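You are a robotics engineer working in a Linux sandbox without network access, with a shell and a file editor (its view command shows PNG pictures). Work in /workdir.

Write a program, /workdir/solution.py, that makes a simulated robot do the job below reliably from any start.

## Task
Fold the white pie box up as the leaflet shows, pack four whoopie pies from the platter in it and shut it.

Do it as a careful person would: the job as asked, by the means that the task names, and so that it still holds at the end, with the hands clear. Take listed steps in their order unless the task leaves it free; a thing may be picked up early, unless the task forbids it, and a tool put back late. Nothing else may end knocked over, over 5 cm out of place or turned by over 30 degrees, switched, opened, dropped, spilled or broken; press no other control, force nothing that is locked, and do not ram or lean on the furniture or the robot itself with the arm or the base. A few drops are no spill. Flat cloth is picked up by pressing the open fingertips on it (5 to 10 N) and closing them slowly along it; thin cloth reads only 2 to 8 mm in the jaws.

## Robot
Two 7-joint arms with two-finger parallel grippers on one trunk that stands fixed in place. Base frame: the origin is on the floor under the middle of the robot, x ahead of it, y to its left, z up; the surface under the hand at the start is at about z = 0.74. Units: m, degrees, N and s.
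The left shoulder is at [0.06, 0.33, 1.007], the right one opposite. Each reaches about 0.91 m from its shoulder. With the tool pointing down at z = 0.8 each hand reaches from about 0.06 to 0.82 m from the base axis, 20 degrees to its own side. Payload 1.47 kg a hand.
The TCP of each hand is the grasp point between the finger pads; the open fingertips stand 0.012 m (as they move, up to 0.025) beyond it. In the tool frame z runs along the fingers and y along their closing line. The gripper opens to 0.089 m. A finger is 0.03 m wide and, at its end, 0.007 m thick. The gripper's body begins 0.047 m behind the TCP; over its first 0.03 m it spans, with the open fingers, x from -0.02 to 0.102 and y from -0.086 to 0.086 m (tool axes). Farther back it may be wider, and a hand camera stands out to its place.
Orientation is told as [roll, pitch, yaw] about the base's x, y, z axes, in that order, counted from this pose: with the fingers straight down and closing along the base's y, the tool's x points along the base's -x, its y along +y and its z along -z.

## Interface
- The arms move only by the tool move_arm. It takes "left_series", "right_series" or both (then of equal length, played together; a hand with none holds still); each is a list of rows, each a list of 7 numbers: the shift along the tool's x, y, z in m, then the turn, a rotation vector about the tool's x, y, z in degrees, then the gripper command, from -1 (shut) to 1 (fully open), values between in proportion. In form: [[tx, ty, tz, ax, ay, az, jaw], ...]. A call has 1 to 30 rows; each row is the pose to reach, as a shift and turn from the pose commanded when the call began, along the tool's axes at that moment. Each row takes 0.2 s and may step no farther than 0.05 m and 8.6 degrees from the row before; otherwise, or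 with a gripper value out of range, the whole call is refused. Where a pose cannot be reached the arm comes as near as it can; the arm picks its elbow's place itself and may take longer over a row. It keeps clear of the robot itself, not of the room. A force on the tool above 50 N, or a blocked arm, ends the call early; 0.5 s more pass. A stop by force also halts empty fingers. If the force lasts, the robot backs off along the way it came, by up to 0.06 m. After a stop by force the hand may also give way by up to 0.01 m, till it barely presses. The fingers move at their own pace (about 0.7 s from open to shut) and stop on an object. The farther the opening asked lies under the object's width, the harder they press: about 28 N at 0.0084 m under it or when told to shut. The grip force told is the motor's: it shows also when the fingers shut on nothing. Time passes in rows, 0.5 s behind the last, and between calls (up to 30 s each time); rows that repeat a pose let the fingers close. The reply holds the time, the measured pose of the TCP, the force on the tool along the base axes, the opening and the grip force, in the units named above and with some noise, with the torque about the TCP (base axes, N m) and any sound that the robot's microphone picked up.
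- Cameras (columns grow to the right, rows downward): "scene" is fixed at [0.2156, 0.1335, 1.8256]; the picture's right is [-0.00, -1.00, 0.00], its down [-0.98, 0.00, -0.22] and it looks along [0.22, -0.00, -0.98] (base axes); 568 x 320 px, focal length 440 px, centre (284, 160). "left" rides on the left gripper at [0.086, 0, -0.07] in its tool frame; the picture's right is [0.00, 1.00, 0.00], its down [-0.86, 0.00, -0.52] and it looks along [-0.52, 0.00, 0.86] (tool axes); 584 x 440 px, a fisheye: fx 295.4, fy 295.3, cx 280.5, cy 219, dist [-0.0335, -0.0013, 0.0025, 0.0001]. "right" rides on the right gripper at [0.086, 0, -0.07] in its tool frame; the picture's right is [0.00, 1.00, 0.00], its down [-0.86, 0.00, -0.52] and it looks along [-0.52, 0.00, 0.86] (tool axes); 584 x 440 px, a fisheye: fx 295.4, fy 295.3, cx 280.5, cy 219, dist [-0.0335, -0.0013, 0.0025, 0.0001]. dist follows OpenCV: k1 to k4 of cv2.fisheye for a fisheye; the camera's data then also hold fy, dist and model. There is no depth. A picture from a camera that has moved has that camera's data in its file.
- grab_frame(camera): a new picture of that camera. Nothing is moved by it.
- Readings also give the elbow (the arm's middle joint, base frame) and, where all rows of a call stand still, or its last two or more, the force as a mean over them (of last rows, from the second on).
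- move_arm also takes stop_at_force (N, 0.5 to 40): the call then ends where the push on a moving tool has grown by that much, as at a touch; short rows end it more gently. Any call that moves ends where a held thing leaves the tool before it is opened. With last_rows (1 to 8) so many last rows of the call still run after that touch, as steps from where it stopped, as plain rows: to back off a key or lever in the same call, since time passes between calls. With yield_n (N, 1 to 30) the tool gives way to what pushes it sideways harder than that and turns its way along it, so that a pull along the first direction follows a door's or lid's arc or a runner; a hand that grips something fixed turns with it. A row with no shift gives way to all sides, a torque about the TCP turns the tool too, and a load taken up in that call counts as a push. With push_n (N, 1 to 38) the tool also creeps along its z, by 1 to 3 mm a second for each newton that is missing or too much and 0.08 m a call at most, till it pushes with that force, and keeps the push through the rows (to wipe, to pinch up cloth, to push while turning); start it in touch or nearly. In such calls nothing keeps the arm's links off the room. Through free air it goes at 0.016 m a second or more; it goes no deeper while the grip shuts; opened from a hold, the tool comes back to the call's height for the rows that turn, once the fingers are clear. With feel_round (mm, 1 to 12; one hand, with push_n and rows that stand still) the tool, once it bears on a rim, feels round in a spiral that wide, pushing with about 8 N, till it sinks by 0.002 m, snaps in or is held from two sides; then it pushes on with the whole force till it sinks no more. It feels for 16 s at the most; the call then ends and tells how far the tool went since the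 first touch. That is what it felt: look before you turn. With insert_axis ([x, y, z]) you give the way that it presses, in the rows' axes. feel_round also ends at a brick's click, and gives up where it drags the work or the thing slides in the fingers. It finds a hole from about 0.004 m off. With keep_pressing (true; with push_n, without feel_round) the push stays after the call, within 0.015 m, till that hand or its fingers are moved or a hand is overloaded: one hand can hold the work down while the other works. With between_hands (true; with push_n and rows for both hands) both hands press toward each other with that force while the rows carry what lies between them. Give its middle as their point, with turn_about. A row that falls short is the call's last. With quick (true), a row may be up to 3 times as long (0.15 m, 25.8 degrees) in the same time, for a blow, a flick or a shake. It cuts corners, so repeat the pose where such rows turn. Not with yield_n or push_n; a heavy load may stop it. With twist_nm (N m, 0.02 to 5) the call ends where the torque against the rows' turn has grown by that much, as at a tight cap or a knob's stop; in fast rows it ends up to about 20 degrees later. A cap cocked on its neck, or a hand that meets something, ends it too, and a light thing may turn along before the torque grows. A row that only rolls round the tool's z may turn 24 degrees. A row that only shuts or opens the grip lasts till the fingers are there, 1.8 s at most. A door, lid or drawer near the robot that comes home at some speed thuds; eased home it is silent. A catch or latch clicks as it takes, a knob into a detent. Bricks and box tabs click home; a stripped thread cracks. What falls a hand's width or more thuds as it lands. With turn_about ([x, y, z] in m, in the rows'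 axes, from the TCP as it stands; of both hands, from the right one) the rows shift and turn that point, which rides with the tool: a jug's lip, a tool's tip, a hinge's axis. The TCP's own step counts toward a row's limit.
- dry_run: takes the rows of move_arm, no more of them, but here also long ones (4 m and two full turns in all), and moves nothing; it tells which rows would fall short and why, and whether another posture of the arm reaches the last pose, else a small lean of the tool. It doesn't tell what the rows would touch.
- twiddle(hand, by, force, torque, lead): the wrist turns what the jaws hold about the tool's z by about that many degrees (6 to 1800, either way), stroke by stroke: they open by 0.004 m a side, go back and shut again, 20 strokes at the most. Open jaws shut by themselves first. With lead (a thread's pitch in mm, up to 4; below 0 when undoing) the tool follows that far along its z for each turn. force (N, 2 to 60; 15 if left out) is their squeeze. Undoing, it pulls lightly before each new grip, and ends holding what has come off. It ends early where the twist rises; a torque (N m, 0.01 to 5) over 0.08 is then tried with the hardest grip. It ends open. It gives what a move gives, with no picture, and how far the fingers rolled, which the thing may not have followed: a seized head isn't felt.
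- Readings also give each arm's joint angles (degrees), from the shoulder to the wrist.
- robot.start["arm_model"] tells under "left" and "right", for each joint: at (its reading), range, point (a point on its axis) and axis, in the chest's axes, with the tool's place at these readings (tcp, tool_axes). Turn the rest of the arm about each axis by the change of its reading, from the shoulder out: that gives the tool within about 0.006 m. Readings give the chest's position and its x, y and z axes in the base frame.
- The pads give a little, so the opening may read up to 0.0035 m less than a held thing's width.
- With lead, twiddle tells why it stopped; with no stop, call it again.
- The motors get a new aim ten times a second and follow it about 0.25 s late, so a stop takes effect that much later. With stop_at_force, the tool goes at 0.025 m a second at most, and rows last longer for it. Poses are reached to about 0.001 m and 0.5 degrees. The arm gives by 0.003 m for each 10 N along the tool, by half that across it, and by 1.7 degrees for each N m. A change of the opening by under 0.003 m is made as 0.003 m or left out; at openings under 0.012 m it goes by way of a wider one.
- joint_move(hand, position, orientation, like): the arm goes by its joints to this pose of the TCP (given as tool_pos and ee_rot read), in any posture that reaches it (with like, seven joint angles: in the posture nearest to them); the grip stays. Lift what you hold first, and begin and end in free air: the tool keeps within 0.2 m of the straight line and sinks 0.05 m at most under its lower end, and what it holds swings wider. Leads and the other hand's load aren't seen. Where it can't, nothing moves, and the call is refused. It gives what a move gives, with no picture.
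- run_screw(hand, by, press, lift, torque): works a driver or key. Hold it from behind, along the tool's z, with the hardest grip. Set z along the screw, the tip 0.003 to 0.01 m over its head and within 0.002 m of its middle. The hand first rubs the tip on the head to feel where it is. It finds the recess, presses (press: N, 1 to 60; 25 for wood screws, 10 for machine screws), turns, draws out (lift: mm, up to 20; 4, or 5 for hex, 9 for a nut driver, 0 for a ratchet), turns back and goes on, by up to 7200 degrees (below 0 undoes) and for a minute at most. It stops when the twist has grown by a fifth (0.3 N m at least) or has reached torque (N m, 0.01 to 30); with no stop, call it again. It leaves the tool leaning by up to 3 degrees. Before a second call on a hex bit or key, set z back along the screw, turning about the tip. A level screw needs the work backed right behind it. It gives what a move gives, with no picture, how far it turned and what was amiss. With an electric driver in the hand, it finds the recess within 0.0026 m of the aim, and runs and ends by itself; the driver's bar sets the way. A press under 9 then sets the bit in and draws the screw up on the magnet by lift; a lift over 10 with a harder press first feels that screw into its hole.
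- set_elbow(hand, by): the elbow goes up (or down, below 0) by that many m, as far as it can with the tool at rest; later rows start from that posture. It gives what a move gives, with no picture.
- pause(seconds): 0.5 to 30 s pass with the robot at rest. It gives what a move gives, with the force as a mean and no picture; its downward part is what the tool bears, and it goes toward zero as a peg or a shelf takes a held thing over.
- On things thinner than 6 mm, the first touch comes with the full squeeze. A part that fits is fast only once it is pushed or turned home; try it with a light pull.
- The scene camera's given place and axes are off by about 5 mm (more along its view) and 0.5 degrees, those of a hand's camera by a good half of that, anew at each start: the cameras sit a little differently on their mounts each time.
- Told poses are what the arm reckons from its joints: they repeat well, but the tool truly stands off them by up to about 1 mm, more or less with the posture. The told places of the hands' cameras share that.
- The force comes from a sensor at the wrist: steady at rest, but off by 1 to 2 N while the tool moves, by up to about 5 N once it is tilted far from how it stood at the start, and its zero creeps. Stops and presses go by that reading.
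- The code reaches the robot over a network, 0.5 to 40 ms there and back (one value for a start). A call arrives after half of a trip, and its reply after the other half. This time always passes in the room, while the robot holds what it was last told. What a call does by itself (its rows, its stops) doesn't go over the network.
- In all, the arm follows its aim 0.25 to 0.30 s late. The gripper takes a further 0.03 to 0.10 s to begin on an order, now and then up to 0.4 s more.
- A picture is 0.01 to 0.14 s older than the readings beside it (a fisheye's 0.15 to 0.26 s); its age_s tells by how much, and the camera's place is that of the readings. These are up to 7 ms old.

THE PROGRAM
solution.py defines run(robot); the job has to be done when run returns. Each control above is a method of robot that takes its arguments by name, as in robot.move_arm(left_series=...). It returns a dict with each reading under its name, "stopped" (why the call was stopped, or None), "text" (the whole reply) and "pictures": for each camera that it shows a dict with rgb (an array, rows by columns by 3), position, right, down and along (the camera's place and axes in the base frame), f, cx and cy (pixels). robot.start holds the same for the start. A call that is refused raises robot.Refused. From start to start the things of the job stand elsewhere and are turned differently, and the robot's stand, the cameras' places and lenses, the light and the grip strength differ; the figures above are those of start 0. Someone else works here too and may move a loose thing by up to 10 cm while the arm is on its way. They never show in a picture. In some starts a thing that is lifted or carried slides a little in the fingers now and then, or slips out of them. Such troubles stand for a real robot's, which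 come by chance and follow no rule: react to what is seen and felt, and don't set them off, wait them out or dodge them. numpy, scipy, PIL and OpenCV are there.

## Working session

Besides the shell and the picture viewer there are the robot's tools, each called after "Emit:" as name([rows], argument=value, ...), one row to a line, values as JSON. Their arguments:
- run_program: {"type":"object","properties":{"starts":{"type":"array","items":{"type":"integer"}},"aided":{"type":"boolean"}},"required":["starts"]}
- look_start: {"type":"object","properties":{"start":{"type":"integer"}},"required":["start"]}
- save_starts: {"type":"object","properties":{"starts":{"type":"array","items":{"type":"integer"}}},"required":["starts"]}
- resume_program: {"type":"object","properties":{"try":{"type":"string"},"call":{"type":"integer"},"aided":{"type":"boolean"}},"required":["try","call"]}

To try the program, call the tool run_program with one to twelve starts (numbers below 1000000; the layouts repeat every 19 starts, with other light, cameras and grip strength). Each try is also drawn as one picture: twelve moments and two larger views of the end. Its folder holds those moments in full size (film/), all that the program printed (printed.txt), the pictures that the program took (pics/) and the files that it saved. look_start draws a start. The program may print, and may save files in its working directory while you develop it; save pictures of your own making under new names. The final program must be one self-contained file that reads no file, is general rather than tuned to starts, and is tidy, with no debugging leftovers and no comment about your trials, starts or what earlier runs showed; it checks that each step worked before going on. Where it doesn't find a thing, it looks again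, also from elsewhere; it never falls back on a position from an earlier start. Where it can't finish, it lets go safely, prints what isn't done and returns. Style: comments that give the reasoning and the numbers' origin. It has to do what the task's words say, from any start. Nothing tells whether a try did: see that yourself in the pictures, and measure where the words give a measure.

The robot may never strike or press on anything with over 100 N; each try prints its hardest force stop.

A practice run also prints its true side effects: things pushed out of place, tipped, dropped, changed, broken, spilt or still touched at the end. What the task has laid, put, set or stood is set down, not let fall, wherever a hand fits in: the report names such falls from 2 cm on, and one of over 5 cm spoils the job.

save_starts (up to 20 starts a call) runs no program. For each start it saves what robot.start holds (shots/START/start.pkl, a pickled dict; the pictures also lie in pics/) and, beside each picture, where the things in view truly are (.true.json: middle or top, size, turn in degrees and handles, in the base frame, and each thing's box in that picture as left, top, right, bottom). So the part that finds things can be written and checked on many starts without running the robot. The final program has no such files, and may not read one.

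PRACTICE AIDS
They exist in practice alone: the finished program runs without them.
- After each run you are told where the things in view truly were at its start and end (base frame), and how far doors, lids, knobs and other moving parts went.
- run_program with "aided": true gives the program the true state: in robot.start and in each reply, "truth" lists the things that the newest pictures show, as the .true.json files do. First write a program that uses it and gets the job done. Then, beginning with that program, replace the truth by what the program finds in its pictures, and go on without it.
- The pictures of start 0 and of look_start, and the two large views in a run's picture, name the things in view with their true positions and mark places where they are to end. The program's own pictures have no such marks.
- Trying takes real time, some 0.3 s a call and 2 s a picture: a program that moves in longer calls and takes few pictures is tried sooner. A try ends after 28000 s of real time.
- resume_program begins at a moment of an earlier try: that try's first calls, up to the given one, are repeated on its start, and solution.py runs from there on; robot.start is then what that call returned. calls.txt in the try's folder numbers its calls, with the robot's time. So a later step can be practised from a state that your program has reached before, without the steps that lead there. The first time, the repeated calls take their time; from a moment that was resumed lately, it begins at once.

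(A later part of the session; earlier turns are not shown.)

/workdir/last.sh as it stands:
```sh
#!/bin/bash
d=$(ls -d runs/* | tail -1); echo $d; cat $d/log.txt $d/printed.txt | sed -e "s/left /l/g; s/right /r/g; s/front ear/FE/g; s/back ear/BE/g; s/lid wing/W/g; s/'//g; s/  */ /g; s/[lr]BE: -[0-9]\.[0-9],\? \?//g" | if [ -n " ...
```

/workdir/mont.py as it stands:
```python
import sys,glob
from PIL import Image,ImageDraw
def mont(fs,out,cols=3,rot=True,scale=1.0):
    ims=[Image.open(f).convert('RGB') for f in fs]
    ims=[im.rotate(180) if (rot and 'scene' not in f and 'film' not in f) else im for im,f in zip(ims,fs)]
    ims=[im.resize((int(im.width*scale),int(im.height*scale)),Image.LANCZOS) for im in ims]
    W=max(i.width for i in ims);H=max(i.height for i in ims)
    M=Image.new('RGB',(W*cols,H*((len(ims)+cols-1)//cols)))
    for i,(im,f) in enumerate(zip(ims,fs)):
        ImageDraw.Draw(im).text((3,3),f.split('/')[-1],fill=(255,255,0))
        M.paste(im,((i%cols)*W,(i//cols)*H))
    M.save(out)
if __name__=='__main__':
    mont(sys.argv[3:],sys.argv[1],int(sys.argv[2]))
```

Emit:
resume_program(try="033_start0", call=225, aided=true)

```text
start 0: the program ran to its end; ended at 458 s after 55 calls; force stops 0; side effects: none; picture: runs/034_start0/film.png
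truly, at the start (base frame, m): white pie box middle [0.443, 0.244, 0.741], turned -5.0 degrees; whoopie pie middle [0.549, -0.105, 0.766], turned 172.0 degrees; white pie box inside top [0.443, 0.246, 0.743], turned -5.0 degrees; whoopie pie middle [0.598, -0.183, 0.766], turned 102.0 degrees; whoopie pie middle [0.476, -0.151, 0.766], turned -118.0 degrees; whoopie pie middle [0.525, -0.229, 0.766], turned 32.0 degrees; white pie box front wall middle [0.431, 0.122, 0.741], turned to -0.0 degrees (shut 90.0, open 0.0); white pie box wall top middle [0.428, 0.093, 0.741], turned to -0.0 degrees (shut 90.0, open 0.0); platter middle [0.537, -0.167, 0.746], turned 32.0 degrees; white pie box inner wall middle [0.426, 0.065, 0.741], turned to 0.0 degrees (shut 90.0, open 0.0); white pie box right front ear middle [0.548, 0.111, 0.741], turned to -0.0 degrees (shut 90.0, open 0.0); white pie box left front ear middle [0.315, 0.133, 0.741], turned to -0.0 degrees (shut 90.0, open 0.0); white pie box right side middle [0.559, 0.233, 0.741], turned to 0.0 degrees (shut 90.0, open 0.0); white pie box left side middle [0.326, 0.255, 0.741], turned to 0.0 degrees (shut 90.0, open 0.0); white pie box back wall middle [0.454, 0.366, 0.741], turned to -0.0 degrees (shut 90.0, open 0.0); leaflet middle [0.745, 0.223, 0.873], turned -92.0 degrees
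truly, at the end (base frame, m): white pie box middle [0.421, 0.13, 0.741], turned 0.0 degrees; whoopie pie middle [0.549, -0.105, 0.766], turned 172.0 degrees; white pie box inside top [0.421, 0.132, 0.743], turned 0.0 degrees; whoopie pie middle [0.597, -0.183, 0.766], turned 102.0 degrees; whoopie pie middle [0.475, -0.152, 0.766], turned -118.0 degrees; whoopie pie middle [0.524, -0.23, 0.766], turned 32.0 degrees; platter middle [0.537, -0.167, 0.746], turned 32.0 degrees; white pie box right lid wing middle [0.509, 0.342, 0.833], turned to 90.3 degrees (shut 90.0, open 0.0); white pie box lid middle [0.422, 0.35, 0.814], turned to -0.7 degrees (shut 90.0, open 0.0); white pie box lid flap middle [0.423, 0.434, 0.881], turned to 44.8 degrees (shut 90.0, open 0.0); white pie box right back ear middle [0.485, 0.226, 0.768], turned to 83.6 degrees (shut 90.0, open 0.0); white pie box left lid wing middle [0.336, 0.343, 0.833], turned to 92.1 degrees (shut 90.0, open 0.0); white pie box back wall middle [0.421, 0.249, 0.755], turned to 31.1 degrees (shut 90.0, open 0.0); white pie box left back ear middle [0.358, 0.227, 0.768], turned to 84.4 degrees (shut 90.0, open 0.0); white pie box right side middle [0.513, 0.13, 0.767], turned to 88.9 degrees (shut 90.0, open 0.0); leaflet middle [0.745, 0.223, 0.873], turned -92.0 degrees
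truly, parts that move: white pie box front wall turns from 90 (shut) to 0 (open) degrees: -0 at the start, -0 to 89.5 on the way, 89.5 at the end; white pie box wall top turns from 90 (shut) to 0 (open) degrees: -0 at the start, -0 to 84.4 on the way, 84.4 at the end; white pie box inner wall turns from 90 (shut) to 0 (open) degrees: 0 at the start, 0 to 94.8 on the way, 94.8 at the end; white pie box right front ear turns from 90 (shut) to 0 (open) degrees: -0 at the start, -0 to 89.6 on the way, 89.6 at the end; white pie box left front ear turns from 90 (shut) to 0 (open) degrees: -0 at the start, -0 to 89.6 on the way, 89.6 at the end; white pie box right side turns from 90 (shut) to 0 (open) degrees: 0 at the start, 0 to 88.9 on the way, 88.9 at the end; white pie box left side turns from 90 (shut) to 0 (open) degrees: 0 at the start, 0 to 88.9 on the way, 88.9 at the end; white pie box back wall turns from 90 (shut) to 0 (open) degrees: -0 at the start, -0 to 85.9 on the way, 31.1 at the end
```

```bash
cd /workdir; ./last.sh 330 x;  d=$(ls -d runs/* | tail -1); python mont.py /tmp/m.png 3 $(ls $d/pics/*right.png | tail -9 | sed -n '1p;2p;6p;7p;8p;9p')
```

```text
runs/034_start0
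#2 down r t389.8 tip [-0.5 -0.1 16.3] err [-0.5 -0. -0.8] F [ 0.2 0.5 -0.4] w 0.0722 0.1
#3 w61 r t391.1 tip [-0.7 -0.4 16.8] err [-0.6 -0.4 -0.3] F [-0. 0.4 -0.2] w 0.0612 0.1
#4 w58 r t392.4 tip [-0.7 -0.4 16.1] err [-0.6 -0.4 -0.9] F [-0. 0.4 -0.2] w 0.0581 0.1
#5 w55 r t393.8 tip [-0.9 -0.3 16.6] err [-0.9 -0.2 -0.5] F [-0.1 0.4 -0. ] w 0.0554 0.0
#6 w52 r t395.1 tip [-0.9 -0.3 16.3] err [-0.9 -0.2 -0.8] F [-0.2 0.3 0.3] w 0.0523 1.5
#9 up r t398.3 tip [-0.5 -0.2 46.7] err [-0.5 -0.1 -0.4] F [-0. 0.3 -0.5] w 0.0523 0.6
[0.1, 0.5, 0.3] [0.1, 0.4, -0.5]
[[0.549, -0.105, 0.796], [0.598, -0.183, 0.766], [0.476, -0.151, 0.766], [0.525, -0.229, 0.766]] {name: whoopie pie, centre: [0.549, -0.105, 0.796], size: [0.054, 0.054, 0.028], yaw: 172.0, tilt: 0, foot_top_z: [0.782, 0.81]}
#14 down r t405.6 tip [-0.2 -0. 16.9] err [-0.2 0.1 -0.2] F [ 0.1 0.3 -0.2] w 0.0722 0.0
#15 w60 r t406.9 tip [ 0.6 0.1 16.7] err [ 0.7 0.2 -0.3] F [0.2 0.4 0.1] w 0.0601 0.1
#16 w57 r t408.3 tip [ 0.7 -0. 17.1] err [0.7 0.1 0. ] F [0.1 0.4 0. ] w 0.0573 0.1
#17 w54 r t409.6 tip [ 0.7 -0. 16.4] err [ 0.7 0.1 -0.5] F [0. 0.4 0. ] w 0.0538 0.1
 >> 18 [stopped in row 4 (rhand): the held thing lthe tool; the commanded pose is now the measured one]
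 RESUME
#19 w51 r t412.7 tip [ 0.2 -0.2 17.3] err [ 0.2 -0.1 -0.3] F [0.1 0.3 0. ] w 0.055 2.5
#22 up r t416.0 tip [ 0.2 -0. 47.3] err [0.2 0. 0.2] F [-0. 0.4 -0. ] w 0.0515 0.1
[0.3, 0.3, -0.2] [0.1, 0.6, -0.1]
[[0.549, -0.105, 0.766], [0.597, -0.183, 0.796], [0.476, -0.151, 0.766], [0.525, -0.229, 0.766]] {name: whoopie pie, centre: [0.549, -0.105, 0.766], size: [0.054, 0.054, 0.028], yaw: 172.0, tilt: 0, foot_top_z: [0.752, 0.78]}
#27 down r t423.7 tip [-0.3 -0.4 17.3] err [-0.2 -0.4 0.1] F [ 0.2 0.5 -0.3] w 0.0725 0.1
#28 w62 r t425.0 tip [-0.1 -0.5 17. ] err [-0.1 -0.4 -0.1] F [ 0. 0.3 -0.1] w 0.0624 0.0
#29 w59 r t426.3 tip [ 0.1 -0.6 17.2] err [ 0.1 -0.5 0.1] F [ 0.3 0.3 -0. ] w 0.0593 0.0
#30 w56 r t427.6 tip [-0.4 -0.5 17.8] err [-0.3 -0.4 0.7] F [ 0.2 0.2 -0. ] w 0.0566 0.1
#31 w53 r t429.0 tip [-0.4 -0.5 17.3] err [-0.3 -0.4 0.2] F [ 0.2 0.2 -0. ] w 0.0534 0.5
#32 w50 r t430.5 tip [-0.4 -0.4 17.2] err [-0.3 -0.3 0.2] F [0.2 0.1 0.5] w 0.0499 0.9
#35 up r t433.7 tip [ 0.1 -0.8 46.7] err [ 0.2 -0.7 -0.3] F [ 0.1 0.4 -0.2] w 0.0499 1.1
[0.3, 0.2, 0.6] [0.0, 0.3, -0.2]
[[0.549, -0.105, 0.766], [0.597, -0.183, 0.766], [0.476, -0.151, 0.796], [0.525, -0.229, 0.766]] {name: whoopie pie, centre: [0.549, -0.105, 0.766], size: [0.054, 0.054, 0.028], yaw: 172.0, tilt: 0, foot_top_z: [0.752, 0.78]}
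#40 down r t441.0 tip [ 0.5 -0.8 17.4] err [ 0.6 -0.7 0.4] F [ 0.2 0.3 -0.4] w 0.0718 0.0
#41 w61 r t442.4 tip [ 0.3 -1. 17.8] err [ 0.3 -1. 0.8] F [ 0.2 0.2 -0.1] w 0.0608 0.1
#42 w58 r t443.7 tip [ 0.3 -1. 17. ] err [ 0.3 -1. 0.1] F [ 0.2 0.2 -0.2] w 0.0577 0.0
#43 w55 r t445.0 tip [ 0.3 -1. 17.4] err [ 0.3 -1. 0.4] F [ 0.4 0.4 -0.2] w 0.055 0.1
#44 w52 r t446.3 tip [ 0.4 -1. 17.2] err [ 0.4 -0.9 0.2] F [0.3 0.3 0. ] w 0.0519 0.7
#45 w49 r t448.0 tip [ 0.5 -1. 17.6] err [ 0.5 -0.9 0.6] F [ 0.4 0.2 -0.4] w 0.0495 2.0
#46 w46 r t449.6 tip [ 0.5 -1. 17.3] err [ 0.5 -0.9 0.2] F [ 0.3 0.2 -0.4] w 0.0468 2.9
#49 up r t452.8 tip [ 0.5 -0.3 47.5] err [ 0.6 -0.2 0.4] F [ 0.2 0.5 -0.1] w 0.0468 3.0
[0.4, 0.1, -0.4] [0.5, 0.4, -0.3]
[[0.549, -0.105, 0.766], [0.597, -0.183, 0.766], [0.475, -0.152, 0.766], [0.525, -0.229, 0.796]] {name: whoopie pie, centre: [0.549, -0.105, 0.766], size: [0.054, 0.054, 0.028], yaw: 172.0, tilt: 0, foot_top_z: [0.752, 0.78]}
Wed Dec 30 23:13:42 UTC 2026
```

View /tmp/m.png

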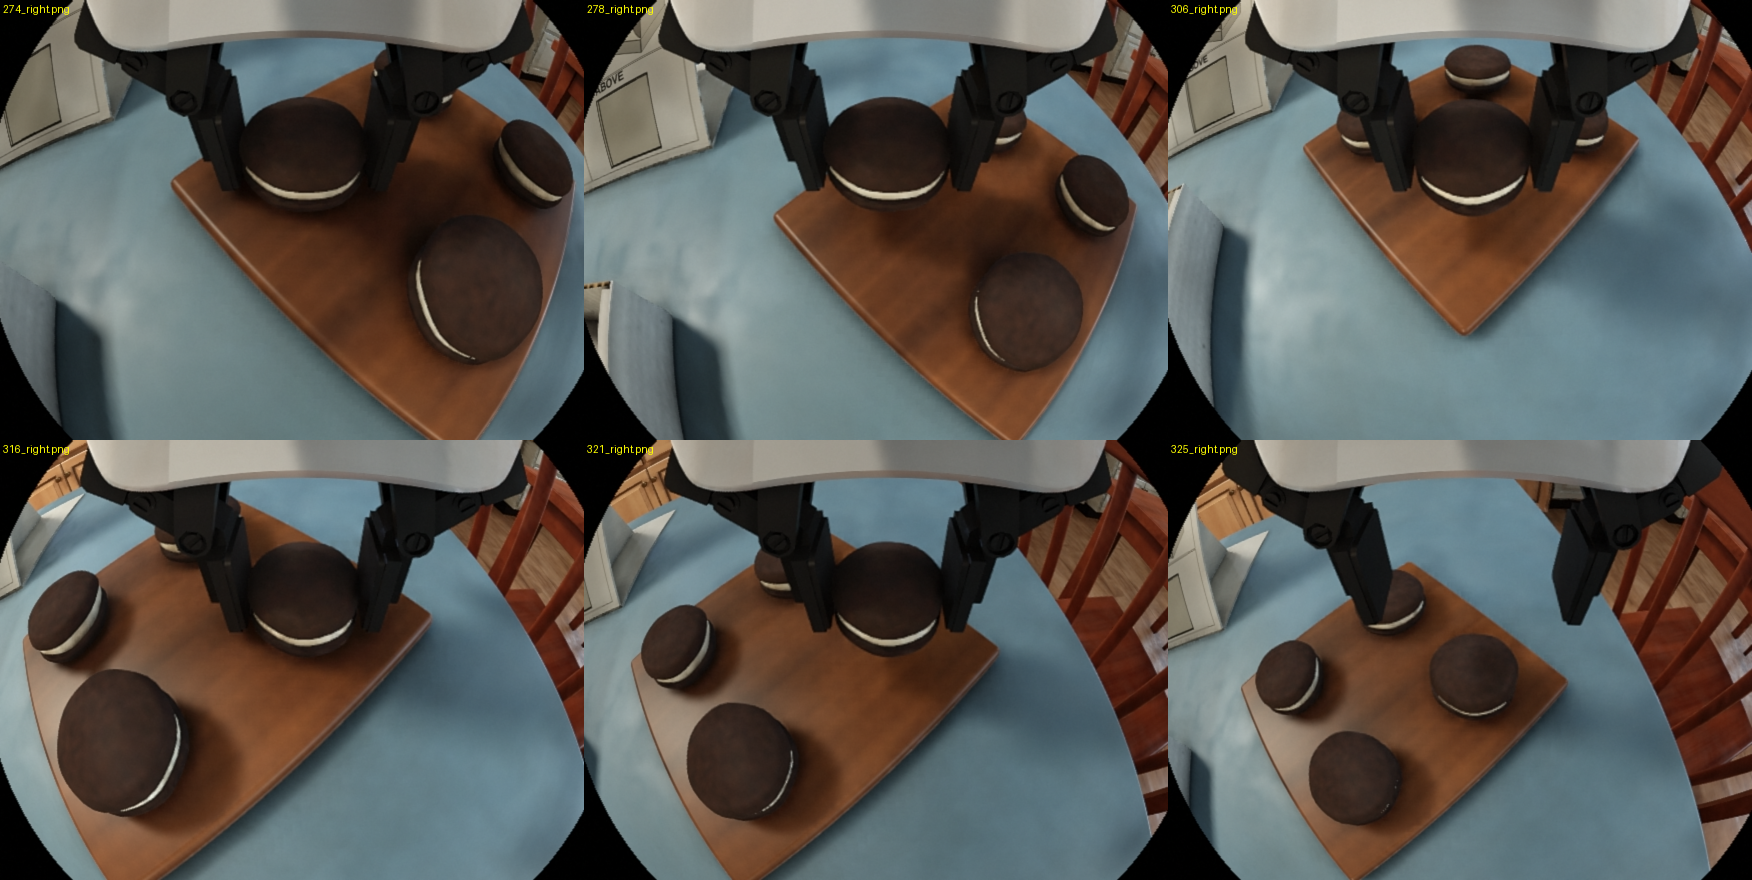

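```bash
cd /workdir; ls; ls dev runs; cat dev/lib1.py
```

```text
dev
last.sh
mont.py
pics
runs
shots
solution.py
start0
tools.py
dev:
e1.py
e2.py
e3.py
kin.py
lib0.py
lib1.py
r.py
r0.py
s1.py
s2.py

runs:
002_start0
003_start0
004_start0
005_start0
006_start0
007_start0
008_start0
009_start0
010_start0
011_start0
012_start0
013_start0
014_start0
015_start0
016_start0
017_start0
018_start0
019_start0
020_start0
021_start0
022_start0
023_start0
024_start0
025_start0
026_start0
027_start0
029_start0
030_start0
031_start0
032_start0
033_start0
034_start0
import numpy as np, re
np.set_printoptions(suppress=True)
from scipy.spatial.transform import Rotation as Rot
R0=np.diag([-1.,1,-1])
A=lambda *a: np.array(a,float)
def rx(d): return Rot.from_euler('x',d,degrees=True).as_matrix()
def ry(d): return Rot.from_euler('y',d,degrees=True).as_matrix()
def rz(d): return Rot.from_euler('z',d,degrees=True).as_matrix()
def rpy(e): return Rot.from_euler('xyz',e,degrees=True).as_matrix()@R0
def torpy(R): return Rot.from_matrix(R@R0).as_euler('xyz',degrees=True)
def sind(a): return np.sin(np.radians(a))
def cosd(a): return np.cos(np.radians(a))
def tip(w): return 12+np.sqrt(55**2-(w/2-9)**2)-42.04
WMAX=88.9
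L,R='left','right'
_log=open('log.txt','w')
def print(*a):
    _log.write(' '.join(str(x) for x in a)+'\n'); _log.flush()
ARM={'left': {'at': [44.04, -10.25, -15.73, 116.06, -2.92, 73.93, -150.67], 'range': [[-175.0, 175.0], [-116.0, 118.0], [-175.0, 175.0], [-3.0, 181.0], [-175.0, 175.0], [-95.0, 178.0], [-175.0, 175.0]], 'point': [[0.06, 0.33, 0.0], [0.06, 0.33, 0.0], [0.0225, 0.3662, 0.2883], [0.0682, 0.3419, 0.2973], [0.3756, 0.1735, 0.2763], [0.3756, 0.1735, 0.2763], [0.4417, 0.1363, 0.1791]], 'axis': [[0.0, 0.0, -1.0], [0.6952, 0.7188, 0.0], [0.1279, -0.1237, -0.9841], [0.4774, 0.8774, -0.0482], [-0.8371, 0.4708, 0.2786], [0.4904, 0.8715, 0.0008], [0.0013, -0.0016, 1.0]], 'slides': [False, False, False, False, False, False, False], 'tcp': [0.4415, 0.1366, 0.0293], 'tool_axes': [[-1.0, 0.0006, 0.0013], [0.0006, 1.0, 0.0016], [-0.0013, 0.0016, -1.0]]}, 'right': {'at': [79.21, -33.35, -48.32, 127.24, -24.88, 77.62, -138.33], 'range': [[-175.0, 175.0], [-116.0, 118.0], [-175.0, 175.0], [-3.0, 181.0], [-175.0, 175.0], [-95.0, 178.0], [-175.0, 175.0]], 'point': [[0.06, -0.33, 0.0], [0.06, -0.33, 0.0], [0.0298, -0.4882, 0.2447], [0.0738, -0.4669, 0.2639], [0.3565, -0.2587, 0.2591], [0.3565, -0.2587, 0.2591], [0.4132, -0.2081, 0.1621]], 'axis': [[0.0, 0.0, 1.0], [-0.9823, 0.1873, 0.0], [-0.103, -0.5401, 0.8353], [-0.5363, 0.7374, 0.4106], [0.7292, 0.6498, -0.2145], [-0.6654, 0.7465, -0.0003], [0.0001, -0.0002, -1.0]], 'slides': [False, False, False, False, False, False, False], 'tcp': [0.4133, -0.2082, 0.0123], 'tool_axes': [[-1.0, -0.0008, -0.0001], [-0.0008, 1.0, -0.0002], [0.0001, -0.0002, -1.0]]}}
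class Frame:
    def __init__(s,x,y,yaw,z=740.): s.o=A(x,y,z); s.yaw=yaw; s.B=rz(yaw)
    def pt(s,p): return s.o+s.B@np.asarray(p,float)
    def inv(s,p): return s.B.T@(np.asarray(p,float)-s.o)
    def pose(s,p,Q=np.eye(3),w=0.):
        M=s.B@Q@R0
        return s.pt(p)-tip(w)*M[:,2],M,w
class Bot:
    """mm everywhere"""
    def __init__(s,robot):
        s.r=robot; s.last=robot.start; s.cmd={}; s.T={}; s.held=set(); s.n=0; s.model=robot.start.get('arm_model') or ARM
        s.take(robot.start)
        for h in (L,R):
            w=robot.start[h+'_opening']*1000
            s.cmd[h]=(*s.meas(h),w if w>4 else 0.)
    def take(s,r):
        s.n+=1
        if 'left_tool_pos' in r: s.last=r
        t=r.get('truth')
        if t:
            t=t['things'] if isinstance(t,dict) else t
            s.pies=[x for x in t if x['name']=='whoopie pie']
            s.T={}; s.seen=[x['name'] for x in t]
            for x in t: s.T[x['name'].replace('white pie box ','')]=x
        return r
    def meas(s,h): return np.array(s.last[h+'_tool_pos'])*1000,rpy(s.last[h+'_ee_rot'])
    def force(s,h): return np.array(s.last.get(h+'_mean force',s.last[h+'_wrist_force']))
    def play(s,paths,**kw):
        paths=dict(paths)
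        for h in s.held:
            if h not in paths: paths[h]=[s.cmd[h]]
        n=max(len(p) for p in paths.values())
        paths={h:list(p)+[p[-1]]*(n-len(p)) for h,p in paths.items()}
        i=0; again=0
        while i<n:
            a={}
            for h,p in paths.items():
                p0,Q,_=s.cmd[h]
                a[h+'_series']=[[*map(float,Q.T@(q-p0)/1000),*map(float,Rot.from_matrix(Q.T@M).as_rotvec(degrees=True)),float(np.clip(2*w/WMAX-1,-1,1))] for q,M,w in p[i:i+30]]
            r=s.take(s.r.move_arm(**a,**kw))
            for h,p in paths.items(): s.cmd[h]=p[i:i+30][-1]
            extra=[l for l in r['text'].split('\n') if not l.startswith(('left_','right_','time_s','chest','left joints','right joints'))]
            extra=[e[:300] for e in extra if 'as much as was asked' not in e]
            if extra: print('   >>',s.n-1,extra)
            if r['stopped']:
                for h in paths:
                    p,M=s.meas(h); Q=s.cmd[h][1]
                    s.cmd[h]=(p,Q if np.linalg.norm(Rot.from_matrix(Q.T@M).as_rotvec(degrees=True))<1 else M,s.cmd[h][2])
                k=re.search(r'row (\d+)',r['stopped'])
                if 'held thing' in r['stopped'] and k and again<3: i+=int(k[1])-1; again+=1; print('   RESUME'); continue
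                if 'limit' in r['stopped']: raise RuntimeError(r['stopped'])
                if s.held: print('   HOLD LOST',r['stopped']); s.held=set()
                break
            i+=30
        return r
    def line(s,h,way,step=45,turn=8,start=None):
        p0,Q,w0=start or s.cmd[h]; out=[]
        for p,M,w in way:
            rv=Rot.from_matrix(Q.T@M).as_rotvec()
            n=max(1,int(np.ceil(max(np.linalg.norm(p-p0)/step,np.degrees(np.linalg.norm(rv))/turn)-1e-6)))
            for k in range(1,n+1): out.append((p0+(p-p0)*k/n,Q@Rot.from_rotvec(rv*k/n).as_matrix(),w))
            p0,Q,w0=p,M,w
        return out
    def go(s,h,way,step=45,turn=8,hold=0,**kw):
        P=s.line(h,way,step,turn); return s.play({h:P+[P[-1]]*hold},**kw)
    def both(s,ways,step=45,turn=8,hold=0,**kw):
        P={h:s.line(h,w,step,turn) for h,w in ways.items()}
        n=max(len(p) for p in P.values())+hold
        return s.play({h:p+[p[-1]]*(n-len(p)) for h,p in P.items()},**kw)
    def off(s,h,d): p,M,w=s.cmd[h]; return p+np.asarray(d,float),M,w
    def up(s,h,z): p,M,w=s.cmd[h]; return A(p[0],p[1],max(p[2],740+z)),M,w
    def rel(s,h,d,**kw): return s.go(h,[s.off(h,d)],**kw)
    def jaw(s,h,w,hold=0): return s.play({h:[(*s.cmd[h][:2],w)]*(1+hold)})
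    def still(s,h,n): return s.play({h:[s.cmd[h]]*n})
    def pic(s,c): return s.take(s.r.grab_frame(camera=c))['pictures'][c]
    def pause(s,t=0.5): return s.take(s.r.pause(seconds=t))
    def rep(s,h,m='',F=None):
        p,M=s.meas(h); f=s.force(h); e=p-s.cmd[h][0]; q=p+tip(s.last[h+'_opening']*1000)*M[:,2]
        if F: q,f,e=F.inv(q),F.B.T@f,F.B.T@e
        print('#%d'%(s.n-1),m,h[0],'t%.1f'%s.last['time_s'],'tip',np.round(q,1),'err',np.round(e,1),'F',np.round(f,1),'w',s.last[h+'_opening'],s.last[h+'_grip_force'])
    def joints(s,h): print('    ',h,s.last[h+'_joint angles'])
    def ang(s,m=''):
        x=s.T.get('white pie box',dict(centre=0,yaw=0,tilt=0))
        print('#%d'%(s.n-1),m,{k:v['now'] for k,v in s.T.items() if 'now' in v and abs(v['now'])>0.7},x['centre'],x['yaw'],x['tilt'])
    def true_frame(s):
        P={'front wall':(0,-96.5),'back wall':(0,96.5),'left side':(-91.5,0),'right side':(91.5,0)}
        c=np.array(s.T['white pie box']['centre'][:2])*1000
        U=[(0,0)];X=[c]
        if sum(k in s.T for k in P)<1: return Frame(*c,s.T['white pie box']['yaw'])
        for k,v in P.items():
            if k in s.T: U.append(v); X.append(np.array(s.T[k]['pivot'][:2])*1000)
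        U=np.array(U,float);X=np.array(X); u=U-U.mean(0); x=X-X.mean(0)
        yaw=np.degrees(np.arctan2((u[:,0]*x[:,1]-u[:,1]*x[:,0]).sum(),(u*x).sum()))
        o=X.mean(0)-rz(yaw)[:2,:2]@U.mean(0)
        return Frame(o[0],o[1],yaw)
    def touch(s,h,d,force=2):
        r=s.rel(h,d,step=5,stop_at_force=force); return bool(r['stopped'])
    def give(s,h):
        m=s.model[h]; Rm=np.eye(3); t=np.zeros(3); ax=[];pt=[]
        for a,p,d in zip(np.array(m['axis']),np.array(m['point']),np.radians(np.array(s.last[h+'_joint angles'])-m['at'])):
            a=Rm@a; p=Rm@p+t; ax.append(a); pt.append(p)
            S=Rot.from_rotvec(a*d).as_matrix(); Rm=S@Rm; t=S@(t-p)+p
        J=np.cross(ax,Rm@m['tcp']+t-np.array(pt)).T; z=s.cmd[h][1][:,2]
        return J*(1300/A(1500,1500,1000,1000,1000,800,800))@J.T+0.16*np.eye(3)+0.08*np.outer(z,z)
    def press(s,h,n):
        p,M,w=s.cmd[h]; C=s.give(h); f0=s.force(h)
        G=lambda f=(0,0,0): (p+C@(A(0,0,-n)+f),M,w)
        s.go(h,[G()],step=4); s.rep(h,'press'); s.held.add(h)
        return G
    def let(s,h):
        s.held.discard(h)
    def spin(s,h,by):
        p,M,w=s.cmd[h]; n=int(np.ceil(abs(by)/22))
        return s.play({h:[(p,M@rz(-by*k/n),w) for k in range(1,n+1)]}) if abs(by)<175 else (s.spin(h,by/2),s.spin(h,by/2))
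```

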